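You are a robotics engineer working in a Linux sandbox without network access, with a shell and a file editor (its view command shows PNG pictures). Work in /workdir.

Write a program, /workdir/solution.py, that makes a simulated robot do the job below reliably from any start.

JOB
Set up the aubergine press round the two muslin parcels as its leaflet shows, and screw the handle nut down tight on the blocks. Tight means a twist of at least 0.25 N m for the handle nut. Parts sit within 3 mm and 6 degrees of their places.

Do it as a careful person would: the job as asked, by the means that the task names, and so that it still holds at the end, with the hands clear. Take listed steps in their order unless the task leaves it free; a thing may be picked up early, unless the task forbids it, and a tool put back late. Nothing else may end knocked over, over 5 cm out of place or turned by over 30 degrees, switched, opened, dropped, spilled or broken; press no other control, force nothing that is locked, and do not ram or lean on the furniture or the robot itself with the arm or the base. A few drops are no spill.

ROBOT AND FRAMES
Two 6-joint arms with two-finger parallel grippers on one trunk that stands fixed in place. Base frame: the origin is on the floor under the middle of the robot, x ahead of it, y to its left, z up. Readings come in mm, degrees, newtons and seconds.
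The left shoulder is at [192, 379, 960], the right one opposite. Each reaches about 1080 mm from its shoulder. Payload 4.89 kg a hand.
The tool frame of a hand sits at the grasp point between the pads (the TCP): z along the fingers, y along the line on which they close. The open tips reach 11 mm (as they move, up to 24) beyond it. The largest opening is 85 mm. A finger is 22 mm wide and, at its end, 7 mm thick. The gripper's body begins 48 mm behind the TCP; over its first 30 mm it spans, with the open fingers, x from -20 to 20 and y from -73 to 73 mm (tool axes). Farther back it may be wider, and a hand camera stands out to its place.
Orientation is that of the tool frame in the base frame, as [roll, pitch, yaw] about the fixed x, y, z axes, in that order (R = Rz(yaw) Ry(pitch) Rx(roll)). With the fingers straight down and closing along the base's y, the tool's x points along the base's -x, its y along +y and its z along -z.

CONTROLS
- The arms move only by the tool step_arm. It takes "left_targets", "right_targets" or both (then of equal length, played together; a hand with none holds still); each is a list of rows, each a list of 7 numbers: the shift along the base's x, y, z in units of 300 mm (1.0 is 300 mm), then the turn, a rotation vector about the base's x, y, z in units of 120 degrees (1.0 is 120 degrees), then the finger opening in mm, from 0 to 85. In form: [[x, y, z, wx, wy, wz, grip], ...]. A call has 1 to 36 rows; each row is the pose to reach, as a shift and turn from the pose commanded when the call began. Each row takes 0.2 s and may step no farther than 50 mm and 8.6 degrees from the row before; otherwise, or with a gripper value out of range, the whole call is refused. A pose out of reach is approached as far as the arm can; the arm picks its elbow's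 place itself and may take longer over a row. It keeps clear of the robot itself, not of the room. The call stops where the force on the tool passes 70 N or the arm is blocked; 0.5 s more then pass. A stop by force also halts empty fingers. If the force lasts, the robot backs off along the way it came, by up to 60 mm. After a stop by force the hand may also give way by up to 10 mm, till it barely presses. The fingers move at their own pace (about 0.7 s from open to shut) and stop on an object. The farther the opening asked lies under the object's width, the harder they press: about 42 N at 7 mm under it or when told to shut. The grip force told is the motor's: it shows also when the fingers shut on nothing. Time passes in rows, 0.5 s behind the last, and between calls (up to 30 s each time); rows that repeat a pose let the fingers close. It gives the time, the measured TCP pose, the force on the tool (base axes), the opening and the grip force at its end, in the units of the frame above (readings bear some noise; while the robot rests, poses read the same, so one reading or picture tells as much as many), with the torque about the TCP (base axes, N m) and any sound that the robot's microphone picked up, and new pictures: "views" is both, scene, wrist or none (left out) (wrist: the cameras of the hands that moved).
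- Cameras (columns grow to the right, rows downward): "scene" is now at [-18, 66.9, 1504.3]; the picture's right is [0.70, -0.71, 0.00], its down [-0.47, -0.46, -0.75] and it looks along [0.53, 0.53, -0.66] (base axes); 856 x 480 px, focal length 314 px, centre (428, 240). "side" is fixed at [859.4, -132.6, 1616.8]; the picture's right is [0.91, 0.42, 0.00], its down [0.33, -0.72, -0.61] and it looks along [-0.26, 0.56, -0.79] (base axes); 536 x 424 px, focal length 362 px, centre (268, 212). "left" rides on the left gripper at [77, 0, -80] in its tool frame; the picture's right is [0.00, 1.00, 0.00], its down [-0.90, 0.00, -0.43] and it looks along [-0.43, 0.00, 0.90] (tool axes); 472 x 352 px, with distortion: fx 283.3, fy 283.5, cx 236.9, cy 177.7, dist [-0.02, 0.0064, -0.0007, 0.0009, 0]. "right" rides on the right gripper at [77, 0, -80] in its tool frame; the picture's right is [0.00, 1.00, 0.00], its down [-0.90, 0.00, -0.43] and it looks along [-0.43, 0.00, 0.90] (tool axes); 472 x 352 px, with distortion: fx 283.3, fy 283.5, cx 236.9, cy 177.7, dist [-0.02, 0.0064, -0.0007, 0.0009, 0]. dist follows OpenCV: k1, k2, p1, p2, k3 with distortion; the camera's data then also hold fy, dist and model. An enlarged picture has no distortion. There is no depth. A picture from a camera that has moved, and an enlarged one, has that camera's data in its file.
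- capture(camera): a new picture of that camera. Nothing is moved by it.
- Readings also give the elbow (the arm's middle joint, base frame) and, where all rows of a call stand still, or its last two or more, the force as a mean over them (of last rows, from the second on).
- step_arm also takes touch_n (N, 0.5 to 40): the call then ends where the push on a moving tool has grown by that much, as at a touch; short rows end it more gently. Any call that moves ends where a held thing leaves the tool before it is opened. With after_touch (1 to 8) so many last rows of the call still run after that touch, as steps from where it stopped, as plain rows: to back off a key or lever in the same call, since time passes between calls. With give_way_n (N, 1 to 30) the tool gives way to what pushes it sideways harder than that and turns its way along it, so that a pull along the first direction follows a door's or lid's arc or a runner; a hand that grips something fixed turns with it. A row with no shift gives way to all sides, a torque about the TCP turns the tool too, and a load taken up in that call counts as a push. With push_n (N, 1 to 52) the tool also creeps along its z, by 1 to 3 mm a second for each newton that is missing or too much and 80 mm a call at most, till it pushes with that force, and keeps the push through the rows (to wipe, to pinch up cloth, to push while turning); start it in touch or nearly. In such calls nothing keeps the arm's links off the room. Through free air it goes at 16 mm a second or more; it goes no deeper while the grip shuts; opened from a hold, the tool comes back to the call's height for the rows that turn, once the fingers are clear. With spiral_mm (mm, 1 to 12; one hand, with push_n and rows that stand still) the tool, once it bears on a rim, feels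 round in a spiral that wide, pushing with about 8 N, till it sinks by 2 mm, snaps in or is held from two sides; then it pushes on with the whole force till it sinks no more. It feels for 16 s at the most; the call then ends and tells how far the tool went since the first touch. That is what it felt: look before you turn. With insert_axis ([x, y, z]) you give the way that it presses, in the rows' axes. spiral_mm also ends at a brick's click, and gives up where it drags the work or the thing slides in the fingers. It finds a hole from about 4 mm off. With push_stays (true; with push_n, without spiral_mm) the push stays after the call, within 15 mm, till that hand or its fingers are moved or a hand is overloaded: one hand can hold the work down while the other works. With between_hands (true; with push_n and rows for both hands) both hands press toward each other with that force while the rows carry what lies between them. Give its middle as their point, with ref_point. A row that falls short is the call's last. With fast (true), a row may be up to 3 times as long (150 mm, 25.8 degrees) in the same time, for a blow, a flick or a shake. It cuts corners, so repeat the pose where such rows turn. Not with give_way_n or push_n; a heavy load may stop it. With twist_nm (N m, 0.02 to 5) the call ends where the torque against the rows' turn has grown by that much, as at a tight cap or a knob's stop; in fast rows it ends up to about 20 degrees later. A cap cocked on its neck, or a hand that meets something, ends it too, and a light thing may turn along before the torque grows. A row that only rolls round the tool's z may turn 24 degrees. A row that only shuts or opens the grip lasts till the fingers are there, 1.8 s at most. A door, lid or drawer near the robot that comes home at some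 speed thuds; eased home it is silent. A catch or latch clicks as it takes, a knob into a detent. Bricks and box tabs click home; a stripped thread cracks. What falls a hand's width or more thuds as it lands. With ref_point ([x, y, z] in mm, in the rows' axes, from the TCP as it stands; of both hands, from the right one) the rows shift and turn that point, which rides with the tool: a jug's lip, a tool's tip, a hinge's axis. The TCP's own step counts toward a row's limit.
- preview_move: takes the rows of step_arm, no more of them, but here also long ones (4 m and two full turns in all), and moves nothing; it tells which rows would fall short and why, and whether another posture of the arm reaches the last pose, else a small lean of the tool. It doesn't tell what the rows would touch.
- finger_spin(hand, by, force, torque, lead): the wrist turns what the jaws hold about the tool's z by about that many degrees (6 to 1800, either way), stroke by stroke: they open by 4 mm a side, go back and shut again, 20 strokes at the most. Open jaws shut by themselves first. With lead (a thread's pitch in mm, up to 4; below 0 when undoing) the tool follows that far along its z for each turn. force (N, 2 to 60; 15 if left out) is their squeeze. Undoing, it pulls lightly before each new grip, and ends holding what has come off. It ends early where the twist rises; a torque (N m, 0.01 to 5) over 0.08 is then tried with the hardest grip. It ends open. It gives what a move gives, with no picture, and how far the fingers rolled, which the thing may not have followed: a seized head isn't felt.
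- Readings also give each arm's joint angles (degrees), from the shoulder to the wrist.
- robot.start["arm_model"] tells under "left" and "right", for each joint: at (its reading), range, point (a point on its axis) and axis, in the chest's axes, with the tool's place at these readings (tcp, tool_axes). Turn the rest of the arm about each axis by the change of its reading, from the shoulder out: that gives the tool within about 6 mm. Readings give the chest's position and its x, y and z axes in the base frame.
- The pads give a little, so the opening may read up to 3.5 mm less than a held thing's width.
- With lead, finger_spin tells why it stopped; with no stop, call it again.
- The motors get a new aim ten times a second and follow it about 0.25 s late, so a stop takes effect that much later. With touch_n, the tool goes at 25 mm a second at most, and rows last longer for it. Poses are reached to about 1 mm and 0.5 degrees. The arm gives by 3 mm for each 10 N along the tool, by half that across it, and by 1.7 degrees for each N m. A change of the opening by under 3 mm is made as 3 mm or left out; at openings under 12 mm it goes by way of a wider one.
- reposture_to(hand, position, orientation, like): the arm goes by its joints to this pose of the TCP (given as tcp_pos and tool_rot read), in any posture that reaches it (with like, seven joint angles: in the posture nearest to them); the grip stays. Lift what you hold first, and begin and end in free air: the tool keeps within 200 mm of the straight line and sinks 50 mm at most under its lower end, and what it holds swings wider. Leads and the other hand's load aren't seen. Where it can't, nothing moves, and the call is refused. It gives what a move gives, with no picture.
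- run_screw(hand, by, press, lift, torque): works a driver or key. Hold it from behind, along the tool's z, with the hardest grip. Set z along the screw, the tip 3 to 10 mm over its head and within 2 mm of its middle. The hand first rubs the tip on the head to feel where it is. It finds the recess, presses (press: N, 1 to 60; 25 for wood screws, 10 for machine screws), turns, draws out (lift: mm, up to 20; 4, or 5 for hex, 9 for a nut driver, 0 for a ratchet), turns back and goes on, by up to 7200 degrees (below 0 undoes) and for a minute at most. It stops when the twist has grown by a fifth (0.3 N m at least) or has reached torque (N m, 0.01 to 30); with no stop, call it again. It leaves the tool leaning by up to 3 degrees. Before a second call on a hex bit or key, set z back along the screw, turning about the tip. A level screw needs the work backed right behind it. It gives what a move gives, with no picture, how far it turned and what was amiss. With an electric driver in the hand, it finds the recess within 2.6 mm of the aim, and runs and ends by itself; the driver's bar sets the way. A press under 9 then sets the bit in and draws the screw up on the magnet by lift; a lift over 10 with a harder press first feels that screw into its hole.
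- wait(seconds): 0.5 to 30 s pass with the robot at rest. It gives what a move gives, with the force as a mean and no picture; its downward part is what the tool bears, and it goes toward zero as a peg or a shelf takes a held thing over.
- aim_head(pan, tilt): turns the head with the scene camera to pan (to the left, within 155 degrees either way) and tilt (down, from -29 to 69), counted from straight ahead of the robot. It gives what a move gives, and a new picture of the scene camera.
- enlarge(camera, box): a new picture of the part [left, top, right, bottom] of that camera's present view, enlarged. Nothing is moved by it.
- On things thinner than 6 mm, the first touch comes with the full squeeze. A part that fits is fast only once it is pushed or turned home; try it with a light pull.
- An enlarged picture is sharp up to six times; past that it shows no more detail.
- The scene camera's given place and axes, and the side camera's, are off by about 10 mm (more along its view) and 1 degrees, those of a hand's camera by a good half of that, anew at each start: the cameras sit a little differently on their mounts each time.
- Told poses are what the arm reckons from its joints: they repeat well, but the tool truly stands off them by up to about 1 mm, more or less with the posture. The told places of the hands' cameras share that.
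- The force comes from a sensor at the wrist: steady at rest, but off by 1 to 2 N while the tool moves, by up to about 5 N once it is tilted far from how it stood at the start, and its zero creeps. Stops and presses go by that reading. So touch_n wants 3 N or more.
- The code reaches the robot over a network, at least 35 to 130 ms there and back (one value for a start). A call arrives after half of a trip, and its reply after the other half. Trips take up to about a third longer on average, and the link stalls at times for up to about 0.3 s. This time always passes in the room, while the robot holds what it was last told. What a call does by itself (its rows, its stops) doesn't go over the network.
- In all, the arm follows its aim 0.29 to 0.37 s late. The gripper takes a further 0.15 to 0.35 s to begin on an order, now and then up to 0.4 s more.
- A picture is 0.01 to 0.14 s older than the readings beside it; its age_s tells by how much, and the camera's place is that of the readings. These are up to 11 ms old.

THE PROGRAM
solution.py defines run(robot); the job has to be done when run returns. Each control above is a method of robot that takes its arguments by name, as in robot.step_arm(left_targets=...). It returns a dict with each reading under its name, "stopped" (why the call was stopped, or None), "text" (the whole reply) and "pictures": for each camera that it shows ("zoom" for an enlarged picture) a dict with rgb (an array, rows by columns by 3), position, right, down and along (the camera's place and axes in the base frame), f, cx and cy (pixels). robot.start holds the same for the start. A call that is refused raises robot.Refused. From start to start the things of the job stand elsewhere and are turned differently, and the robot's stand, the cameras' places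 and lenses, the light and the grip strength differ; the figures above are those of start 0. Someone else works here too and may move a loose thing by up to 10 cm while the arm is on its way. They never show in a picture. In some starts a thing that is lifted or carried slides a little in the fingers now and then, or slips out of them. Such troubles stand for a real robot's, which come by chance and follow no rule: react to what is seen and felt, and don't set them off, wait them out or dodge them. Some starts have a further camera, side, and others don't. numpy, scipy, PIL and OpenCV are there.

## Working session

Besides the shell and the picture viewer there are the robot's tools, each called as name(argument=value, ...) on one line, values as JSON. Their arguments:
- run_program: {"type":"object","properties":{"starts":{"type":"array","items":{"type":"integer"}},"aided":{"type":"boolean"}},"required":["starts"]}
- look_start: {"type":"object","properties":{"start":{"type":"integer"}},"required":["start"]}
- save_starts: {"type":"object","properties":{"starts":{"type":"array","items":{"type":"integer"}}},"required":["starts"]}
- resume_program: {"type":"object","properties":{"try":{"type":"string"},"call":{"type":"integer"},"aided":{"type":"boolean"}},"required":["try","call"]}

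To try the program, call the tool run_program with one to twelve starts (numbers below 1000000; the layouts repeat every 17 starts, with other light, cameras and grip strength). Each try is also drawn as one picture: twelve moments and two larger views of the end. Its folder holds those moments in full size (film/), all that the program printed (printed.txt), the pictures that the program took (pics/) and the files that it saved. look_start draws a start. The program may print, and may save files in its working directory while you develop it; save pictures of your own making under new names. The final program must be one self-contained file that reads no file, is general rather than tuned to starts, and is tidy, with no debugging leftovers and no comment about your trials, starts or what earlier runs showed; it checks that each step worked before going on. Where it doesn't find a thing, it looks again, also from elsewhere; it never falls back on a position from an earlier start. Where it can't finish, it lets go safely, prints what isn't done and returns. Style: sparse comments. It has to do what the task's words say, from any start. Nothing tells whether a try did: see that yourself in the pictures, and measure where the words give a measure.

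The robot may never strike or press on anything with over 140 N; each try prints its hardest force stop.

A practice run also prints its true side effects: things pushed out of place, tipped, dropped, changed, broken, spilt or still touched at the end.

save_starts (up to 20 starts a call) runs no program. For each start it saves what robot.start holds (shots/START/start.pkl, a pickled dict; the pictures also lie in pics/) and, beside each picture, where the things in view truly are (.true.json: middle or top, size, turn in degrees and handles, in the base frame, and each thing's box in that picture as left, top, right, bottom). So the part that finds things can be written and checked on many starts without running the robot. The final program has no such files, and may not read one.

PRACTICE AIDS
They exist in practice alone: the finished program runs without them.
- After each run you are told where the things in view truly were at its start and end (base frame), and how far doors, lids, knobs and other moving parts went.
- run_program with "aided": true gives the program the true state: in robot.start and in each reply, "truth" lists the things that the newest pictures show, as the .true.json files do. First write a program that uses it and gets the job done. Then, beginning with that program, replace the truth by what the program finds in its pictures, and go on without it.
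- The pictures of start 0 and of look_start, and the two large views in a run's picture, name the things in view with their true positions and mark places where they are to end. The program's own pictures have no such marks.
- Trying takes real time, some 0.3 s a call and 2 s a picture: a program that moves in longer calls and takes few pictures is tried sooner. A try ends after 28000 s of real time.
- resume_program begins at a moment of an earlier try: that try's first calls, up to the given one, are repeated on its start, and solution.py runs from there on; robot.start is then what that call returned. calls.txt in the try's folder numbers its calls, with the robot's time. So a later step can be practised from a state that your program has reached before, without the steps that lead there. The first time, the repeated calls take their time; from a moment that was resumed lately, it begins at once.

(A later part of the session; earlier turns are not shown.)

```bash
cd /workdir; cat src/d_arm.py src/e_grasps.py
```

```text
# ---------------------------------------------------------------- arms

UPPER_ARM, FOREARM, WRIST_SIDE, WRIST_LINK, HAND_LENGTH = 425.0, 392.0, 134.0, 100.0, 242.0
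Posture = namedtuple("Posture", "swing bend roll wrist forearm")


def spin_and_tilt(pose):
    """Splits a tool's orientation into a spin about the vertical and a tilt from it."""
    axis = np.cross(-UP, pose[:3, 2])
    tilt = axis / max(norm(axis), 1e-9) * np.degrees(np.arctan2(norm(axis), -pose[2, 2]))
    return heading((turn(*-tilt) @ pose @ DOWN)[:, 0]), tilt


class Arm:
    def __init__(self, robot, name):
        self.robot, self.name = robot, name
        self.side = 1 if name == "left" else -1
        self.shoulder = np.add(robot.start["chest position"], robot.start["arm_model"][name]["point"][0])
        self.mount, self.cast, self.calibrated = np.eye(4), (-12, 10), False
        self.load, self.slid, self.offset, self.blocked = None, 0.0, np.zeros(3), []
        self.read(robot.start)
        self.opening = min(85.0, self.width)

    def read(self, reply):
        self.pose = shift(*(self.offset + reply[self.name + "_tcp_pos"]))
        self.pose[:3, :3] = Rotation.from_euler("xyz", reply[self.name + "_tool_rot"], degrees=True).as_matrix()
        self.force = np.array(reply[self.name + "_force"])
        self.torque = np.array(reply[self.name + "_torque"])
        self.width = reply[self.name + "_gripper_width"]
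        self.squeeze = reply[self.name + "_gripper_force"]
        self.stopped = reply["stopped"]

    def posture(self, pose, bend=20.0):
        """The elbow-up posture for a tool pose, or None if it is out of reach."""
        along = pose[:3, 2]
        wrist = pose[:3, 3] - HAND_LENGTH * along
        out = wrist - self.shoulder
        if norm(out[:2]) < 330:
            return None
        swing = np.radians(heading(out)) + self.side * np.arcsin(WRIST_SIDE / norm(out[:2]))
        ahead, beside = np.array([np.cos(swing), np.sin(swing), 0]), np.array([-np.sin(swing), np.cos(swing), 0])
        link = np.cross(along, beside)
        link /= norm(link)
        span = np.hypot((out - WRIST_LINK * link) @ ahead, (out - WRIST_LINK * link)[2])
        cosine = (span ** 2 - UPPER_ARM ** 2 - FOREARM ** 2) / (2 * UPPER_ARM * FOREARM)
        roll = np.degrees(np.arctan2(np.cross(pose[:3, 0], link) @ along, -link @ pose[:3, 0]))
        if not -0.85 < cosine < np.cos(np.radians(bend)) or abs(roll) > 185 - bend:
            return None
        joint = wrist - WRIST_LINK * link
        return Posture(np.degrees(swing), np.degrees(np.arccos(cosine)), roll,
                       wrist, joint + self.side * 127 * beside)

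    def between(self, a, b, length=45.0, angle=8.0):
        """Poses from a to b, turning the way that the wrist's range allows."""
        (spin_a, tilt_a), (spin_b, tilt_b) = spin_and_tilt(a), spin_and_tilt(b)
        spin = wrap(spin_b - spin_a)
        ends = [self.posture(pose, 5.0) for pose in (a, b)]
        if all(ends):
            rough = ends[1].swing - ends[1].roll - ends[0].swing + ends[0].roll
            spin = rough + wrap(spin - rough)
        count = max(1, int(np.ceil(max(norm((b - a)[:3, 3]) / length, (abs(spin) + norm(tilt_b - tilt_a)) / angle))))
        return [shift(*(a[:3, 3] + t * (b - a)[:3, 3])) @ turn(*(tilt_a + t * (tilt_b - tilt_a)))
                @ turn(z=spin_a + t * spin) @ DOWN for t in np.arange(1, count + 1) / count]

    def play(self, poses, opening=None, **options):
        """Runs through the poses, a row each, until the end or a stop."""
        self.opening = self.opening if opening is None else float(np.clip(opening, 0, 85))
        poses = list(poses)
        while poses:
            rows = []
            for pose in poses[:36]:
                rotation = Rotation.from_matrix(pose[:3, :3] @ self.pose[:3, :3].T).as_rotvec(degrees=True)
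                if rows and norm(rotation) > 170:
                    break
                rows.append([*(pose - self.pose)[:3, 3] / 300, *rotation / 120, self.opening])
            del poses[:len(rows)]
            self.read(self.robot.step_arm(**{self.name + "_targets": rows}, **options))
            if self.stopped:
                return False
        return True

    def move(self, *targets, opening=None, length=45.0, rest=1, **options):
        poses = [self.pose]
        for target in targets:
            poses += self.between(poses[-1], target, length)
        return self.play(poses[1:] + poses[-1:] * rest, opening, **options)

    def lower(self, target, straight, slow=5.0, touch=6.0, way=UP):
        """Goes to the target, in a straight line from that height and slowly at the end; stops at a touch."""
        height = min(straight, self.pose[2, 3] - target[2, 3])
        above, near = (shift(*way * h) @ target for h in (height, min(slow, height)))
        self.play(self.between(self.pose, above, 5.0, 2.0) + [above] + self.between(above, near, 5.0)
                  + self.between(near, target, 1.8) + [target], touch_n=touch)

    def feel_in(self):
        """Searches in a spiral for the seat of what the hand holds."""
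        rows = [[0] * 6 + [self.opening]] * 2
        self.read(self.robot.step_arm(**{self.name + "_targets": rows}, push_n=8, spiral_mm=3, insert_axis=[0, 0, -1]))

    def rise(self, height):
        self.move(raised(self.pose, min(height, 15)), raised(self.pose, height), length=18)

    def roll(self, angle, step=22.5, **options):
        """Turns the tool about its own axis; clockwise is positive for a hand that points down."""
        count = int(np.ceil(abs(angle) / step))
        rows = [[0, 0, 0, *self.pose[:3, 2] * angle * (k + 1) / count / 120, self.opening] for k in range(count)]
        self.read(self.robot.step_arm(**{self.name + "_targets": rows}, **options))
        return not self.stopped

    def grip(self, opening):
        self.play([self.pose] * 3, opening)

    @property
    def held(self):
        return Body(self.load.shape, self.pose @ self.load.pose)

    @property
    def bulk(self):
        """The hand and what it holds, as obstacles for the other one."""
        return [Body(gripper(round(self.width)), self.pose)] + ([self.held] if self.load else [])

    @property
    def gripping(self):
        return self.squeeze > 5 and self.width > self.opening + (2 if self.opening else 0.8)

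    def look(self, points=None):
        """A view from the hand's camera, enlarged to fit the points."""
        if points is None:
            picture = self.robot.capture(camera=self.name)["pictures"][self.name]
        else:
            local = apply(inv(self.pose @ CAMERA @ self.mount), points)
            pixels = local[:, :2] / np.maximum(local[:, 2:], 1) * HAND_FOCAL + HAND_PICTURE / 2
            low, high = np.clip(pixels.min(0) - 12, 0, HAND_PICTURE), np.clip(pixels.max(0) + 12, 0, HAND_PICTURE)
            half = HAND_PICTURE / 2 * np.clip(((high - low) / HAND_PICTURE).max(), 0.22, 0.98)
            middle = np.clip((low + high) / 2, half, HAND_PICTURE - half)
            picture = self.robot.enlarge(camera=self.name, box=np.r_[middle - half, middle + half].tolist())["pictures"]["zoom"]
        view = View(picture, self.mount, self.width, self.cast)
        self.offset += (view.tool - self.pose)[:3, 3]
        self.pose = view.tool
        return view

    def clearance(self, pose, obstacles, opening=None, limit=30.0):
        """The free space round the hand and the wrist; negative where they would hit or fall short."""
        posture = self.posture(pose, 12.0)
        if posture is None:
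            return -100.0
        hand = Body(gripper(round(self.opening if opening is None else opening)), pose)
        joints = np.array([posture.wrist, posture.forearm, (posture.wrist + posture.forearm) / 2])
        gaps = [limit, apply(pose, hand.shape.corners)[:, 2].min() + 3 - TABLE, joints[:, 2].min() - 70 - TABLE]
        for body in obstacles:
            gaps += [hand.gap(body, limit), body.distance(joints).min() - 70]
        return min(gaps)

    def viewpoints(self, target, distance, obstacles, aim=(0, 0)):
        """All free tool poses that have the target at that distance, aim degrees off the picture's middle."""
        poses = []
        for yaw, pitch in product(range(0, 360, 20), (-40, -25, -10, 5, 20, 35)):
            attitude = turn(z=yaw) @ turn(y=pitch) @ DOWN
            sight = apply(attitude @ CAMERA @ turn(*aim), (0, 0, distance))
            pose = shift(*(target - sight)) @ attitude
            high = apply(pose, gripper(85).corners)[:, 2].min() > TABLE + 135
            if high and self.posture(pose, 28.0) and self.clearance(pose, obstacles, 85) >= 25:
                poses.append(pose)
        return [pose for pose in poses if all(norm((pose - spot)[:3, 3]) > 90 for spot in self.blocked)]

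    def route(self, target, obstacles):
        """Waypoints of a free way to the target: straight, or up, across and down, or else by a random search."""
        def room(pose, sags=(0, 16)):
            gap = self.clearance(pose, obstacles, limit=16.0)
            for sag in sags if self.load else ():
                load = Body(self.load.shape, raised(pose @ self.load.pose, -sag))
                gap = min([gap, load.heights[0] - TABLE - 20] + [load.gap(body, 16.0) for body in obstacles])
            return gap

        def needed(pose):
            return min([15.0] + [slack + 0.1 * norm((pose - end)[:3, 3]) for end, slack in ends])

        def free(*stops):
            return all(room(p) >= needed(p) for a, b in zip(stops, stops[1:]) for p in self.between(a, b, 15.0, 6.0))

        if room(target, (0,)) < -1:
            raise Trouble(f"the {self.name} arm has no room at its goal")
        ends = [(end, room(end) - 3) for end in (self.pose, target)]
        top = max(self.pose[2, 3], target[2, 3])
        for height in (None, top, top + 35, top + 70, top + 110, top + 160):
            way = [] if height is None else [raised(p, height - p[2, 3]) for p in (self.pose, target)]
            if free(self.pose, *way, target):
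                return [*way, target]
        trees, random = ([[self.pose]], [[target]]), np.random.default_rng(0)
        for k in range(600):
            own, other = trees[k % 2], trees[1 - k % 2]
            way = own[random.integers(len(own))]
            turning = self.between(way[-1], other[0][0])
            pose = (turning[random.integers(len(turning))] if random.random() < 0.5 else way[-1]).copy()
            pose[:3, 3] = way[-1][:3, 3] + random.uniform((-90, -80, 0), (60, 80, 70)) * random.choice((0.4, 1))
            if free(way[-1], pose):
                own.append([*way, pose])
                rest = min(other, key=lambda w: norm((w[-1] - pose)[:3, 3]))
                if free(pose, rest[-1]):
                    way = (own[-1] + rest[::-1])[::1 - 2 * (k % 2)]
                    for i in range(len(way) - 2, 0, -1):
                        if free(way[i - 1], way[i + 1]):
                            del way[i]
                    return way[1:]
        raise Trouble(f"the {self.name} arm has no free way")

    def travel(self, target, obstacles, opening=None):
        self.move(*self.route(target, obstacles), opening=opening, rest=2)
        if self.stopped or norm((self.pose - target)[:3, 3]) > 6:
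            self.blocked.append(target)
            raise Trouble(f"the {self.name} arm didn't arrive ({self.stopped})")


# ---------------------------------------------------------------- parts and grasps

Grasp = namedtuple("Grasp", "pose width cost")
Plan = namedtuple("Plan", "cost arm body start grasp opening goal")
Step = namedtuple("Step", "shape places")
Entry = namedtuple("Entry", "outward hover straight drop sag")
Part = namedtuple("Part", "count sure entry grasps clamps rests flips")


def pinches(tips, yaw, tilt, width, cost=0.0):
    """Both ways round to have the fingertips at a point of a part, closing along its y turned by yaw."""
    pose = shift(*tips) @ turn(z=yaw) @ turn(y=tilt) @ DOWN @ shift(z=-tip_reach(width))
    return [Grasp(pose @ turn(z=roll), width, cost + abs(tilt) / 10) for roll in (0, 180)]


def grasps_for(shape):
    """A positive tilt leans the hand toward the x that goes with the closing direction."""
    grasps = []
    for side in (-1, 1):
        if shape is STAVE:
            for tilt in (0, 10, 20, 30, 38)[side < 0:]:
                slant = side * np.radians(tilt)
                grasps += pinches((-17 * np.tan(slant), 0, 76.5 + 6 * np.sin(abs(slant))), 0, side * tilt, 12)
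                grasps += pinches((-13 * np.tan(slant), 0, 84), 0, side * tilt, 12, 3)
            for height, tilt in product((72, 50), (45, 60)):
                grasps += pinches((-3 * side, 0, height), 0, side * tilt, 12, 3)
            for tilt in (0, 15)[side < 0:]:
                grasps += pinches((0, -side * tilt / 5, 76), 90, side * tilt, 32, 4)
            for height, tilt in product((76, 62, 45), (30, 40, 50, 60)):
                back = 11 * np.cos(np.radians(tilt)) - 5
                grasps += pinches((0, side * back, height), 90, side * tilt, 32, 4 + abs(height - 62) / 20)
        elif shape is PARCEL:
            for offset, tilt in ((19, 12), (18, 20), (16, 30)):
                grasps += pinches((side * offset, 25, 25), 0, side * tilt, 34.5)
                grasps += pinches((side * (offset + 1), 25, 37), 0, side * tilt, 34.5, 3)
            for tilt in (35, 45, 55):
                grasps += pinches((0, 21 if side < 0 else 8.6 + 11 * np.cos(np.radians(tilt)), 19), 90, side * tilt, 81.3, 9)
        elif shape is HOOP:
            for yaw in range(0, 180, 15):
                grasps += pinches(apply(turn(z=yaw), (0, side * 59, 11)), yaw, 0, 16)
            for yaw, tilt in product(range(0, 180, 30), (-40, -20, 20, 40)):
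                grasps += pinches(apply(turn(z=yaw), (0, side * 59, 9 + abs(tilt) / 10)), yaw, tilt, 17, 3)
        elif shape is BOARD:
            for tilt in (0, 7, 14)[side < 0:]:
                grasps += pinches((0, 24.6, 22.5 + tilt / 10), 90, side * tilt, 12.4, tilt / 5)
            for tilt in (0, 15, 30):
                grasps += pinches((side * 17, 24.6, 13 + tilt / 6), 0, side * tilt, 12, 5)
        elif shape is BLOCK:
            for tilt in (0, 10, -10, 20, -20):
                grasps += pinches((side * 4, 0, 14), 0, tilt, 72)
            for tilt in (35, 45, 55):
                grasps += pinches((side, 0, 13), 0, side * tilt, 72)
            for tilt in (0, 12, 24, -12, 45):
                grasps += pinches((0, side * 21, 14), 90, side * tilt, 20, 2)
        elif shape is PAN:
            for yaw in range(0, 180, 20):
                grasps += pinches(apply(turn(z=yaw), (-7 * side, 0, 127)), yaw, side * 45, 12)
        else:
            for tilt in (0, 8, 20)[side < 0:]:
                grasps += pinches((0, 0, 13 + tilt / 5), 0, side * tilt, 29.5, tilt / 4)
    return grasps


def clamps_for(shape):
    """Where a fallen part can be pinched from any side: a point, the closing direction and the width there."""
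    x, y, z = np.eye(3)
    spokes = np.c_[arc(1, 12), np.zeros(12)]
    if shape is STAVE:
        return [(h * z, axis, width) for h in (14, 32, 50, 68, 86) for axis, width in ((x, 32), (y, 12))]
    if shape is PARCEL:
        return [((a, 24, 26), z, 51.5) for a in (-20, 0, 20)] + [((a, 25.4, 16), y, 34.5) for a in (-10, 0, 10)]
    if shape is HOOP:
        return [clamp for out in spokes for clamp in
                ((65.5 * out + 5 * z, out, 3), (59 * out + 14 * z, out, 16), (64 * out + 9.5 * z, z, 19))]
    if shape is BOARD:
        return [((0, 26.6, 4.7), y, 38), ((0, 24.6, 17), x, 64), ((0, 24.6, 13), z, 26)] + [
            clamp for side in (-1, 1) for clamp in (((17 * side, 24.6, 17), y, 12), ((31 * side, 24.6, 13), z, 26))]
    if shape is BLOCK:
        return [(12 * z, y, 72)] + [((0, a, 12), axis, width) for a in (-24, 0, 24) for axis, width in ((x, 20), (z, 24))]
    return [(1.5 * z, out, 56) for out in spokes[:6]] + [(20 * z, y, 29.5)] + [
        ((side * a, 0, 26), (0, *out[:2]), width) for out in spokes[:6] for side in (-1, 1) for a, width in ((28, 10), (48, 15))]


def part(shape, count, sure, entry, falls=(), flip=None):
    """What the job needs to know of a kind of part: falls turn it onto its other sides, flip onto itself."""
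    centred = shift(*-shape.middle)
    rests = [raised(fall @ centred, -Body(shape, fall @ centred).heights[0]) for fall in falls]
    flips = [] if flip is None else [inv(centred) @ flip @ centred]
    return shape, Part(count, sure, Entry(*entry), grasps_for(shape), clamps_for(shape),
                       [np.eye(4), *rests], [np.eye(4), *flips])


KIT = dict([part(PARCEL, 2, 0.42, (25, 46, 36, 0, 6)),
            part(STAVE, 8, 0.3, (12, 52, 44, 0, 9), (turn(x=90), turn(y=90)), turn(y=180)),
            part(HOOP, 1, 0.36, (0, 58, 54, 5, 3)),
            part(BOARD, 2, 0.3, (8, 50, 44, 0, 5)),
            part(BLOCK, 2, 0.45, (8, 34, 28, 0, 2.4), (turn(y=90),), turn(y=180)),
            part(NUT, 1, 0.22, (0, 44, 38, 0, 6)),
            part(PAN, 1, 1, (0, 0, 0, 0, 0))])
ROUND = (HOOP, NUT)
NUT_START, NUT_SEAT = 134.6, 123.5
HUB_GRASP = min(KIT[NUT].grasps, key=lambda grasp: grasp.cost)
RELEASE, PASS_BACK = 5.5, 75


def leaflet_steps():
    """Each step's shape with its equally good places in the pan's frame."""
    def turns(pose, step):
        return [pose @ turn(z=yaw) for yaw in range(0, 360, step)]
    steps = [Step(PARCEL, [turn(z=yaw) @ shift(0, 1.6, PLATFORM)]) for yaw in (0, 180)]
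    steps += [Step(STAVE, turns(turn(z=yaw) @ at(SLOT_RADIUS, 0, SLOT_FLOOR, 90), 180)) for yaw in range(0, 360, 45)]
    steps += [Step(HOOP, turns(shift(z=96.5), 15))]
    steps += [Step(BOARD, [at(0, 0, 77.5, yaw)]) for yaw in (0, 180)]
    steps += [Step(BLOCK, turns(shift(x, 0, 99.5), 180)) for x in (-SEAT_OFFSET, SEAT_OFFSET)]
    return steps + [Step(NUT, turns(shift(z=NUT_START), 15))]


STEPS = leaflet_steps()


def misfit(body, goals):
    """How far a body's middle is off the nearest of the goals, and by what angle."""
    errors = [(body.middle - apply(goal, body.shape.middle), norm(untwist(inv(goal) @ body.pose)[3:])) for goal in goals]
    offset, angle = min(errors, key=lambda error: error[1])
    return offset, lean(body.pose) if body.shape in ROUND else angle


def disorder(body, goals):
    """Over 1 where a part sits too far off its place, or nearly so."""
    offset, angle = misfit(body, goals)
    return max(norm(offset[:2]) / 2.6, abs(offset[2]) / 3, angle / 5)


def strain(arm, pose, rise):
    """A cost for a pose near the arm's limits; infinite if it, or the pose above it, is out of reach."""
    low = pose[2, 2] < -0.45 and arm.posture(pose, 16.0)
    high = low and arm.posture(raised(pose, rise), 16.0)
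    if not high:
        return np.inf
    return max(0, 40 - min(low.bend, high.bend)) / 8 + max(0, abs(low.roll) - 110) / 40


def strains(arms, shape, poses):
    """The cost of holding a part at each pose, by each arm, with each grasp."""
    return np.array([[[strain(arm, pose @ grasp.pose, 60) + grasp.cost / 2 for grasp in KIT[shape].grasps]
                      for arm in arms] for pose in poses])


def twins(body):
    return [body.pose @ flip for flip in KIT[body.shape].flips]


def patch(pose):
    """A name for the place of a tool's fingertips."""
    return tuple(apply(pose, (0, 0, 20)) // 25)


def best_plan(arms, body, goals, obstacles, shunned):
    """The cheapest way for one arm to take a part and set it at one of the goals, or None."""
    starts, grasps, best = twins(body), KIT[body.shape].grasps, None

    @lru_cache(maxsize=None)
    def taking(start, arm, grasp):
        for play in (16, 12, 7, 4):
            opening = min(85, grasps[grasp].width + play)
            room = arm.clearance(starts[start] @ grasps[grasp].pose, obstacles, opening, 6.0)
            if room > min(2, play - 3.5):
                return room + play, opening
        return -np.inf, None

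    costs = strains(arms, body.shape, starts)[:, None] + strains(arms, body.shape, goals)
    for index in np.argsort(costs, axis=None):
        start, goal, arm, k = np.unravel_index(index, costs.shape)
        cost, arm, grasp = costs.flat[index], arms[arm], grasps[k]
        if cost >= (best.cost if best else np.inf):
            break
        room, opening = taking(start, arm, k)
        cost += (22 - room) / 4 + shunned[arm, id(grasp)] + shunned[patch(starts[start] @ grasp.pose)]
        if cost < (best.cost if best else np.inf):
            room = arm.clearance(goals[goal] @ grasp.pose, obstacles, min(85, grasp.width + RELEASE - 1), 6.0)
            if room >= 0 and (best is None or cost + (6 - room) / 4 < best.cost):
                best = Plan(cost + (6 - room) / 4, arm, body, starts[start], grasp, opening, goals[goal])
    return best


def relay_plan(arms, body, stops, goals, obstacles, shunned):
    """A plan that stands a part at one of the stops so that it can go on to a goal from there, or None."""
    if not stops:
        return None
    costs = strains(arms, body.shape, stops)
    there, onward = (strains(arms, body.shape, poses).min(0) + costs for poses in (twins(body), goals))
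    costs = there.min((1, 2)) + onward.min((1, 2))
    found = []
    for k in np.argsort(costs)[:80]:
        if costs[k] >= min([cost for cost, _ in found], default=np.inf) - 1:
            break
        first = best_plan(arms, body, [stops[k]], obstacles, shunned)
        second = first and best_plan(arms, Body(body.shape, stops[k]), goals, obstacles, Counter())
        if second:
            found.append((first.cost + second.cost, first))
    return min(found, key=lambda option: option[0])[1] if found else None


def way_up(pose):
    """The steepest way out between a tool's pads, for a rise of one mm."""
    closing = pose[:3, 1]
    return (UP - closing[2] * closing) / (1 - closing[2] ** 2)


def rescues(arms, body, obstacles, shunned):
    """Plans without a goal that take a fallen part from any side, the cheapest first."""
    options = []
    for (point, axis, width), tilt, depth, roll in product(KIT[body.shape].clamps, range(-54, 55, 18), (12, 6, 1), (0, 180)):
        closing = body.pose[:3, :3] @ axis
        if abs(closing[2]) < 0.75:
            pose = (at(*apply(body.pose, point), heading(closing) - 90) @ turn(x=np.degrees(np.arcsin(closing[2])))
                    @ turn(y=tilt) @ DOWN @ turn(z=roll) @ shift(z=depth - tip_reach(width)))
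            cost = lean(pose) / 25 - depth / 4 + norm(point - body.shape.middle) / 15 + shunned[patch(pose)]
            options += [(cost + strain(arm, pose, 60), arm, pose, width) for arm in arms]
    for cost, arm, pose, width in sorted((option for option in options if option[0] < np.inf), key=lambda option: option[0]):
        way = [shift(*way_up(pose) * height) @ pose for height in (0, 10, 22, 45)]
        for opening in (width + 15, width + 7):
            if all(arm.clearance(stage, [body, *obstacles], opening, 3.0) > 2 for stage in way):
                yield Plan(cost, arm, body, body.pose, Grasp(inv(body.pose) @ pose, width, 0), opening, None)
                break


def can_pass(shape, giving, taking):
    """Whether a part can go from one grasp to another, with each hand coming and going along its fingers."""
    part = Body(shape, np.eye(4))
    return -0.55 < giving.pose[:3, 2] @ taking.pose[:3, 2] < 0.5 and all(
        Body(gripper(round(min(85, moving.width + play))), moving.pose @ shift(z=-back)).gap(other, 6.0) > room
        for back in (0, 15, 35) for moving, still, play in ((taking, giving, 13), (giving, taking, 8))
        for other, room in ((Body(gripper(round(still.width)), still.pose), 4), (part, 1.5)))


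def meeting(shape, hands, spots, obstacles):
    """A part's pose at one of the spots at which both arms reach it with their grasps, or None."""
    left, right = (grasp.pose[:3, 2] for arm, grasp in sorted(hands, key=lambda hand: -hand[0].side))
    across, up = (right - left) / norm(right - left), -(left + right) / norm(left + right)
    attitude = np.eye(4)
    attitude[:3, :3] = np.cross(across, up), across, up
    poses = [at(*spot, yaw) @ attitude @ shift(*-shape.middle) for spot in spots for yaw in (0, 25, -25)]
    costs = [sum(strain(arm, pose @ grasp.pose, 0) for arm, grasp in hands) + pose[2, 3] / 100 for pose in poses]
    for k in np.argsort(costs)[:np.isfinite(costs).sum()]:
        if min(map(Body(shape, poses[k]).gap, obstacles)) > 29 and all(
                arm.clearance(poses[k] @ grasp.pose @ shift(z=-back), obstacles, grasp.width) > 20
                for arm, grasp in hands for back in (0, PASS_BACK)):
            return poses[k]
    return None


def passing_plans(arms, body, stops, spots, obstacles, shunned):
    """One arm's plan to take a fallen part and the other's to take it over and stand it up, or None."""
    shape, grasps = body.shape, KIT[body.shape].grasps
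    if len(arms) < 2 or not stops:
        return None
    costs = strains(arms, shape, stops)
    for first in islice(rescues(arms, body, obstacles, shunned), 80):
        other = 1 - arms.index(first.arm)
        for k in np.argsort(costs[:, other].min(0)):
            taker, grasp = arms[other], grasps[k]
            firm = not (shape is BOARD and grasp.pose[0, 1] ** 2 > 0.5)
            if firm and costs[:, other, k].min() < 6 and can_pass(shape, first.grasp, grasp):
                opening = min(85, grasp.width + 13)
                goal = next((stops[j] for j in np.argsort(costs[:, other, k]) if costs[j, other, k] < 6
                             and taker.clearance(stops[j] @ grasp.pose, obstacles, opening, 6.0) > 2), None)
                pose = None if goal is None else meeting(shape, [(first.arm, first.grasp), (taker, grasp)], spots, obstacles)
                if pose is not None:
                    return first, Plan(0, taker, body, pose, grasp, opening, goal)
    return None
```

```bash
cd /workdir; sed -n 1,400p src/f_job.py
```

```text
# ---------------------------------------------------------------- the bench

class Bench:
    """Knows where things are, and looks for them."""

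    def __init__(self, robot):
        self.robot = robot
        self.arms = [Arm(robot, name) for name in HANDS]
        self.pan = self.frame = None
        self.fixtures, self.loose, self.built = [], [], {}
        self.views, self.homes, self.refuted, self.vain_searches = [], [], [], 0

    def things(self, *without):
        return [body for body in (self.pan, *self.loose, *self.built.values()) if body and body not in without]

    def obstacles(self, *without):
        return self.things(*without) + self.fixtures

    def missing(self, shape):
        return KIT[shape].count - sum(body.shape is shape for body in self.things())

    def in_press(self, body):
        return body.heights[0] > TRAY + 3 and norm((body.middle - self.pan.middle)[:2]) < 90

    @property
    def ready(self):
        return [arm for arm in self.arms if arm.calibrated]

    def park(self, arm):
        """Draws an arm back toward its shoulder, as far from the pan as the room allows."""
        places = [shift(*arm.shoulder[:2]) @ turn(z=bearing) @ shift(470, 0, 1080) @ DOWN for bearing in range(-25, 26, 5)]
        places = [place for place in places if arm.clearance(place, self.fixtures, 85) > 25] or places
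        pan = np.zeros(3) if self.pan is None else self.pan.middle
        place = max(places, key=lambda p: arm.side * np.cross(pan - arm.shoulder, p[:3, 3] - arm.shoulder)[2])
        if norm((place - arm.pose)[:3, 3]) > 60:
            arm.travel(place, self.obstacles() + self.arms[arm is self.arms[0]].bulk)

    def employ(self, arm):
        for other in self.arms:
            if other is not arm:
                self.park(other)

    def head_views(self):
        yield View(self.robot.start["pictures"]["scene"])
        for arm in self.arms:
            self.park(arm)
        for pan in (0, 40, -40):
            yield View(self.robot.aim_head(pan=pan, tilt=40)["pictures"]["scene"])
        if "side" in self.robot.start["pictures"]:
            yield View(self.robot.capture(camera="side")["pictures"]["side"])

    def find_press(self, first=0):
        for view in islice(self.head_views(), first, None):
            centre = spot_pan(view, (750, 0), 750)
            table = None if centre is None else spot_table(view, centre)
            if table is not None:
                leaflet = spot_leaflet(view, centre)
                self.pan, self.frame = Body(PAN, at(*centre, TABLE)), table
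                self.fixtures = [Body(ROOM, table), Body(LEAFLET, table @ shift(y=200) if leaflet is None else leaflet)]
                return
        raise Trouble("the pan on its table isn't in sight")

    def calibrate(self, arm):
        """Finds the hand camera's mount and the pan from six views of it."""
        poses = []
        for distance, *aim in ((250, 0, 0), (330, 10, 22), (330, 10, -22), (250, 0, 0), (380, -14, 0), (300, 14, 0)):
            options = arm.viewpoints(self.pan.pose[:3, 3] + 25 * UP, distance, self.obstacles(), aim)
            options = [p for p in options if (p @ CAMERA)[2, 2] < -0.72]
            if options:
                poses.append(max(options, key=lambda p: -0.01 * lean(p) + min(
                    [2.0] + [norm(p[:3, :3] - q[:3, :3]) for q in poses])))
        if len(poses) < 5:
            return
        self.employ(arm)
        sightings = []
        for pose in 3 * sorted(poses, key=lambda p: arm.posture(p).roll):
            arm.travel(pose, self.obstacles(), opening=85)
            view = arm.look(apply(self.pan.pose, prism(arc(115), 0, 30)))
            pan = sight_pan(view, self.pan.pose[:2, 3])
            if pan is None:
                centre = spot_pan(arm.look(), self.pan.pose[:2, 3], 250)
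                self.pan.pose = self.pan.pose if centre is None else at(*centre, TABLE)
                continue
            self.pan.pose = at(*pan.pose[:2, 3], TABLE)
            sightings = [*sightings, (view, pan)][-len(poses):]
            result = solve_mount(sightings) if len(sightings) == len(poses) else None
            if result is not None:
                (arm.mount, self.pan.pose), arm.cast, arm.calibrated = result, table_colour(sightings), True
                log("cal", arm.name, untwist(arm.mount), self.pan)
                return

    def views_of(self, spot, points=None):
        """Three views of a spot on the table from different sides, enlarged to the points if there are any."""
        target, views = np.r_[spot[:2], TABLE + 50], []
        arm = min(self.ready, key=lambda a: norm(a.shoulder - target))
        self.employ(arm)
        options = arm.viewpoints(target, 400, self.obstacles(), (8, 0)) or arm.viewpoints(target, 520, self.obstacles(), (8, 0))
        outward = np.sign(apply(inv(self.frame), target)[0]) or 1
        for x, y in ((-95, -160), (105, -90), (5, 80))[:len(options)]:
            eye, now = target + self.frame[:3, :3] @ (outward * x, y, 0), arm.posture(arm.pose, 5)
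            costs = [norm((p @ CAMERA)[:2, 3] - eye[:2]) + 0.4 * abs(arm.posture(p).roll - (now.roll if now else 0))
                     for p in options]
            arm.travel(options.pop(np.argmin(costs)), self.obstacles(), opening=85)
            views.append(arm.look(points))
        if points is None:
            self.views = (self.views + views)[-9:]
        return views

    def on_table(self, body, views):
        x, y, _ = apply(inv(self.frame), body.middle)
        showing = sum(view.shows(body.middle[None], self.fixtures)[0] for view in views)
        return abs(x) < HALF_WIDTH and y > -FRONT - 15 and showing > 1 and min(map(body.gap, self.fixtures)) > -10

    def resting(self, views, spot, shapes, fallen):
        """Candidates for the missing parts of these shapes that rest level round a spot."""
        for shape in filter(self.missing, shapes):
            for rest in KIT[shape].rests[:None if fallen else 1]:
                for body in search(shape, views, spot, 280, rest=rest, count=KIT[shape].count + 3):
                    if self.on_table(body, views):
                        fit(body, views, on_level(body, height=3), windows=(3, 2, 1.5))
                        merit = likeness(body, views) / KIT[shape].sure
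                        settle(body, views, self.things())
                        yield merit, body

    def borne(self, body):
        """Whether the table or other things lie under a body on all sides of its middle."""
        points = apply(body.pose, body.shape.points)
        touching = (points[:, 2] < TRAY + 14) | np.any([other.distance(points) < 8 for other in self.obstacles()], axis=0)
        return ((points[touching] - body.middle)[:, :2] @ arc(1, 8).T > -6).any(0).all()

    def slanted(self, views, spot, half):
        """Candidates for the missing parts that lie anyhow round a spot."""
        for shape in filter(self.missing, KIT):
            for body in tumble(shape, views, spot, half, self.obstacles()):
                fit(body, views, anyhow(body), self.things(), (3, 2, 1.5))
                if self.on_table(body, views) and self.borne(body):
                    yield likeness(body, views, self.things()) / max(KIT[shape].sure, 0.36), body

    def examine(self, body):
        """Measures a candidate from close by, at whatever slant it lies; None if it isn't there."""
        views, others = self.views_of(body.middle, body.middle + prism(arc(body.shape.radius + 12), 0, 0)), self.things()
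        if len(views) < 2:
            return None
        tries = [Body(body.shape, body.pose), *tumble(body.shape, views, body.middle, 80, self.obstacles())]
        sure, seen = best_fit([other for other in tries if norm(other.middle - body.middle) < 45], views, anyhow, others)
        held, level = best_fit([Body(body.shape, body.pose)], views, lambda b: on_level(b, height=1), others)
        log("examine", body, held, seen, sure, likeness(seen, views, others), view=views[0], bodies=[seen])
        seen = level if held > sure - 0.04 else seen
        sure = np.median([support(seen, [view], others) for view in views])
        return seen if sure > 0.6 and likeness(seen, views, others) > KIT[body.shape].sure else None

    def adopt(self, candidates, checked=False):
        """Takes the best candidates for loose parts; if checked, only after a close look."""
        misses = 0
        for merit, body in sorted(candidates, key=lambda candidate: -candidate[0]):
            doubted = sum(norm(body.middle - spot) < 30 for spot in self.refuted) > 1
            if merit > 1 and self.missing(body.shape) and body.overlap(self.things()) < 0.25 and not doubted:
                seen = self.examine(body) if checked else body
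                if seen is not None and seen.overlap(self.things()) < 0.25:
                    self.loose.append(seen)
                    log("found", seen, merit)
                else:
                    self.refuted.append(body.middle)
                    misses += 1
                    if misses == 2:
                        return

    def survey(self):
        for x, shapes in ((-265, (STAVE, HOOP)), (265, (PARCEL, BOARD, BLOCK, NUT))):
            spot = apply(self.frame, (x, 25, 0))
            views = self.views_of(spot)
            for fallen in (False, True) if views else ():
                self.adopt(self.resting(views, spot, shapes, fallen))
        self.homes = [Body(body.shape, body.pose) for body in self.loose if body.shape is not STAVE and lean(body.pose) < 5]

    def look_round(self, spot):
        """Looks afresh at everything round a spot."""
        views = self.views_of(spot)
        if not views:
            return
        if norm((self.pan.middle - spot)[:2]) < 180:
            self.find_pan(views)
            self.review()
        for body in [body for body in self.loose if not self.in_press(body)]:
            corners = apply(body.pose, body.shape.corners)
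            showing = [v for v in views if v.frames(corners).all() and v.shows(corners, self.obstacles(body)).mean() > 0.6]
            if norm((body.middle - spot)[:2]) < 230 and len(showing) > 1 and support(body, showing, self.things(body)) < 0.4:
                self.loose.remove(body)
                log("gone", body)
        self.adopt(self.resting(views, spot, KIT, True), checked=True)
        self.adopt(self.slanted(views, spot, 210), checked=True)

    def seek(self, near):
        """Searches the table, from near a spot outward, until no part is missing."""
        spots = apply(self.frame, [(-265, 25, 0), (265, 25, 0), (0, -40, 0), (-330, 200, 0), (330, 200, 0),
                                   (-450, -40, 0), (450, -40, 0)])
        for spot in sorted(spots, key=lambda spot: norm((spot - near)[:2])):
            if any(map(self.missing, KIT)) and self.vain_searches < 2:
                self.look_round(spot)
        self.vain_searches += any(map(self.missing, KIT))

    def find_pan(self, views):
        def merit(pan):
            built = [Body(b.shape, pan.pose @ inv(self.pan.pose) @ b.pose) for b in self.built.values()]
            fit(pan, views, on_level(pan), built, (3, 2, 1.5, 1))
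            spout = np.mean([is_red(v, apply(pan.pose, box(-6, 6, -99, -92, 22, 23))) for v in views])
            return support(pan, views, built) + 0.1 * spout
        guesses = [self.pan, *search(PAN, views, self.pan.middle, 150, TABLE, count=2)]
        pans = [Body(PAN, guess.pose @ turn(z=yaw)) for guess in guesses for yaw in range(0, 360, 45)]
        best, pan = max(((merit(pan), pan) for pan in pans), key=lambda option: option[0])
        log("find_pan", pan, best, view=views[0], bodies=[pan])
        if best > 0.45:
            self.move_press(pan.pose)

    def move_press(self, pose):
        for body in list(filter(self.in_press, self.things(self.pan))):
            body.pose = pose @ inv(self.pan.pose) @ body.pose
        self.pan.pose = pose

    def measure_pan(self, views, held=()):
        """Measures the pan's place anew; False if too little of it shows there."""
        pan, others = Body(PAN, self.pan.pose), [*filter(self.in_press, self.things(self.pan)), *held]
        fit(pan, views, on_level(pan, 2, 1), others, (2, 1.5, 1, 0.8))
        log("pan", untwist(inv(self.pan.pose) @ pan.pose)[[0, 1, 5]], support(pan, views, others), view=views[0], bodies=[pan] + others)
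        if support(pan, views, others) < 0.45:
            return False
        self.move_press(pan.pose)
        return True

    def check_press(self, view, held=()):
        """Makes sure of the press's place; where little of the pan shows, the parts in it vouch for it."""
        if not self.measure_pan([view], held):
            if sum(support(body, [view], [*self.things(body), *held]) > 0.6 for body in self.built.values()) < 2:
                raise Lost(self.pan)

    def places(self, k):
        return [self.pan.pose @ place for place in STEPS[k].places]

    def sight_in_press(self, shape, views):
        """Forgets the parts of a shape in the press, and gives those that the views show there.

        While a part is missing it may hide others, so those already set are kept.
        """
        doubted = self.loose if any(map(self.missing, KIT)) else self.things()
        known = [body for body in doubted if body.shape is shape and self.in_press(body)]
        self.built = {k: body for k, body in self.built.items() if body not in known}
        self.loose = [body for body in self.loose if body not in known]
        places = [self.places(k)[0] for k, step in enumerate(STEPS) if step.shape is shape]
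        tries = [Body(shape, pose) for pose in places + [body.pose for body in known]]
        tries += search(shape, views, self.pan.middle, 110, places[0][2, 3], count=KIT[shape].count + 1)
        ranked, found = [], []
        for body in tries:
            others = self.things() + [other for other in known if other.gap(body) > -1]
            fit(body, views, on_level(body, height=1, tilt=1), others, (3, 2, 1.5, 1))
            ranked.append((support(body, views, others), body))
        for merit, body in sorted(ranked, key=lambda option: -option[0]):
            if all(body.gap(other) > -1 for other in found + self.things() if other.shape is shape):
                log("  in press", body, merit, *misfit(body, [min((p for k, s in enumerate(STEPS) if s.shape is shape for p in self.places(k)), key=lambda p: norm(p - body.pose))]), "*" * int(merit > 0.63))
                found += [body] if merit > 0.63 else []
        return found[:self.missing(shape)]

    def review(self):
        """Works out afresh which of the topmost parts sit in their places; those that sit wrong count as loose."""
        views = self.views_of(self.pan.middle, apply(self.pan.pose, prism(arc(95), 0, 150)))
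        first = min(k for k in range(len(STEPS) + 1) if k not in self.built)
        if len(views) < 2 or first == len(STEPS):
            return
        self.measure_pan(views)
        shape, found = STEPS[first].shape, self.sight_in_press(STEPS[first].shape, views)
        if first and not found:
            shape, found = STEPS[first - 1].shape, self.sight_in_press(STEPS[first - 1].shape, views)
        self.loose += found
        for body, k in product(found, [k for k, step in enumerate(STEPS) if step.shape is shape]):
            error = disorder(body, self.places(k))
            if error < 1 or error < 1.5 and not best_plan(self.ready, body, self.places(k), self.obstacles(body), Counter()):
                self.loose.remove(body)
                self.built[k] = body
        log("review", len(self.built), len(self.loose), view=views[0], bodies=found)
        self.adopt(self.slanted(views, self.pan.middle, 120), checked=True)

    def open_places(self, shape, reach):
        """Places with so much room round them: on the bare table near the pan, or where a part of this kind stood."""
        patch, spots = np.vstack([prism(arc(r, 10), TABLE, TABLE) for r in (reach / 2, reach)]), []
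        grid = ground(self.pan.middle, 240, 20, TABLE + 10).reshape(-1, 3)
        room = np.min([body.distance(grid) for body in self.obstacles()], axis=0)
        for spot in sorted(grid[room > reach + 15, :2], key=lambda p: norm(p - self.pan.middle[:2]) + 0.3 * norm(p)):
            table, other = bare_table(patch + np.r_[spot, 0], self.views, self.things())
            if (table > 0).all() and other.sum() < 0.08 * table.sum() and all(norm(spot - s) > 45 for s in spots):
                spots.append(spot)
        homes = [(*home.middle[:2], home.heights[0]) for home in self.homes if home.shape is shape]
        return [(*spot, TABLE) for spot in spots[:10]] + homes

    def stops(self, shape, *without):
        """Poses in which a part can stand upright for a while."""
        places = self.open_places(shape, norm((shape.corners - shape.middle)[:, :2], axis=1).max() + 12)
        poses = [at(*place, yaw) @ shift(*-shape.middle[:2]) for place in places for yaw in range(0, 360, 30)]
        return [pose for pose in poses if min(map(Body(shape, pose).gap, self.obstacles(*without))) > 4]


# ---------------------------------------------------------------- the job

TWIST_AIM, TWIST_ENOUGH = 0.46, 0.36


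class Job(Bench):
    def __init__(self, robot):
        super().__init__(robot)
        self.surveyed = self.tight = False
        self.doubts, self.shunned = [], Counter()

    def goals(self, k):
        """The poses of step k's part.

        A parcel's leave a finger's room beside the other parcel, a block's run through the boards' seats.
        """
        shape, places = STEPS[k]
        if shape is PARCEL and 1 - k in self.built:
            inward = (inv(self.places(1 - k)[0]) @ self.built[1 - k].pose)[1, 3]
            places = [places[0] @ shift(y=np.clip(-inward, 0, 0.8))]
        if shape is BLOCK:
            seats = [apply(inv(self.pan.pose) @ board.pose, [(x, 24.6, 0) for x in (-SEAT_OFFSET, SEAT_OFFSET)])
                     for board in self.built.values() if board.shape is BOARD]
            a, b = (pair[abs(pair[:, 0] - places[0][0, 3]).argmin()] for pair in seats)
            places = [at((a[0] + b[0]) / 2, 0, places[0][2, 3], heading(a - b) + yaw) for yaw in (-90, 90)]
        return [raised(self.pan.pose @ place, KIT[shape].entry.drop) for place in places]

    def choose(self, k):
        """The plan for step k that leaves the easiest parts for the like steps after it, and whether it is direct."""
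        shape, goals = STEPS[k].shape, self.goals(k)
        bodies = [body for body in self.loose if body.shape is shape]
        later = [j for j, step in enumerate(STEPS) if step.shape is shape and j != k and j not in self.built]
        taking = [strains(self.ready, shape, twins(body)).min(0) for body in bodies]
        setting = [strains(self.ready, shape, self.goals(j)).min(0) for j in later]
        costs = np.array([[min((a + b).min(), 10) for b in setting] for a in taking]).reshape(len(bodies), len(later))
        options = []
        for i, body in enumerate(bodies):
            rest = np.delete(costs, i, 0)
            plan = best_plan(self.ready, body, goals, self.hindrances(body), self.shunned)
            options.append((rest[linear_sum_assignment(rest)].sum() + (plan.cost if plan else 14), body, plan))
        for _, body, plan in sorted(options, key=lambda option: option[0]):
            if plan is not None:
                return plan, True
            plan = relay_plan(self.ready, body, self.stops(shape, body), goals, self.hindrances(body), self.shunned)
            if plan is not None:
                return plan, False
        return None, False

    def hindrances(self, body):
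        """What the hand must keep clear of with this part; the hoop is let go just above the staves."""
        return self.obstacles(body, *(other for other in self.built.values() if body.shape is HOOP and other.shape is STAVE))

    def set_part(self, k):
        shape = STEPS[k].shape
        if all(body.shape is not shape for body in self.loose):
            self.seek(self.pan.middle)
        plan, direct = self.choose(k)
        if plan is None:
            if not any(self.rescue(body) for body in list(self.loose) if body.shape is shape):
                raise Trouble(f"no {shape.name} can be brought to its place", self.pan.middle)
            return
        log("plan", k, plan.body, plan.arm.name, lean(plan.grasp.pose), plan.grasp.width, plan.opening, plan.cost, "direct" if direct else "RELAY %s" % plan.goal[:2, 3])
        self.shunned[plan.arm, id(plan.grasp)] += 1
        self.take(plan)
        if direct:
            self.put(plan.arm, k, plan.goal)
            self.inspect(plan.arm, k)
            self.shunned.clear()
        else:
            self.set_down(plan.arm, plan.goal)

    def rescue(self, body):
        """Gets a fallen part upright, or at least into the open; False if there is no way."""
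        others = self.obstacles(body)
        spots = apply(self.frame, list(product(range(-240, 241, 80), (-110, -30), (120, 200))))
        first, second = passing_plans(self.ready, body, self.stops(body.shape, body), spots, others, self.shunned) or (
            next(rescues(self.ready, body, others, self.shunned), None), None)
        if first is None:
            self.doubts.append(body.middle)
            return body.heights[1] < TRAY + 50 and self.draw_out(body)
        log("rescue", body, body.pose[2, 2], first.arm.name, lean(body.pose @ first.grasp.pose), first.grasp.width, first.opening, *([] if second is None else ["PASS", second.start[:3, 3], lean(second.start @ second.grasp.pose), second.grasp.width, second.goal[:3, 3]]))
        self.shunned[patch(body.pose @ first.grasp.pose)] += 1
        self.take(first)
        if second is None:
            self.put_aside(first.arm)
        else:
            self.pass_on(first.arm, second)
        return True

    def pass_on(self, giver, plan):
        """Hands the held part to the other arm, which stands it on the table."""
        taker, grasp = plan.arm, plan.grasp
        giver.travel(plan.start @ inv(giver.load.pose), self.obstacles())
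        taker.travel(giver.held.pose @ grasp.pose @ shift(z=-PASS_BACK), self.obstacles() + giver.bulk, plan.opening)
        self.check_hold(giver, giver.look(self.around_load(giver)))
        grip = giver.held.pose @ grasp.pose
        taker.move(grip @ shift(z=-PASS_BACK), grip, length=5, touch_n=6)
        arrived = norm((taker.pose - grip)[:3, 3]) < 4
        if arrived:
```

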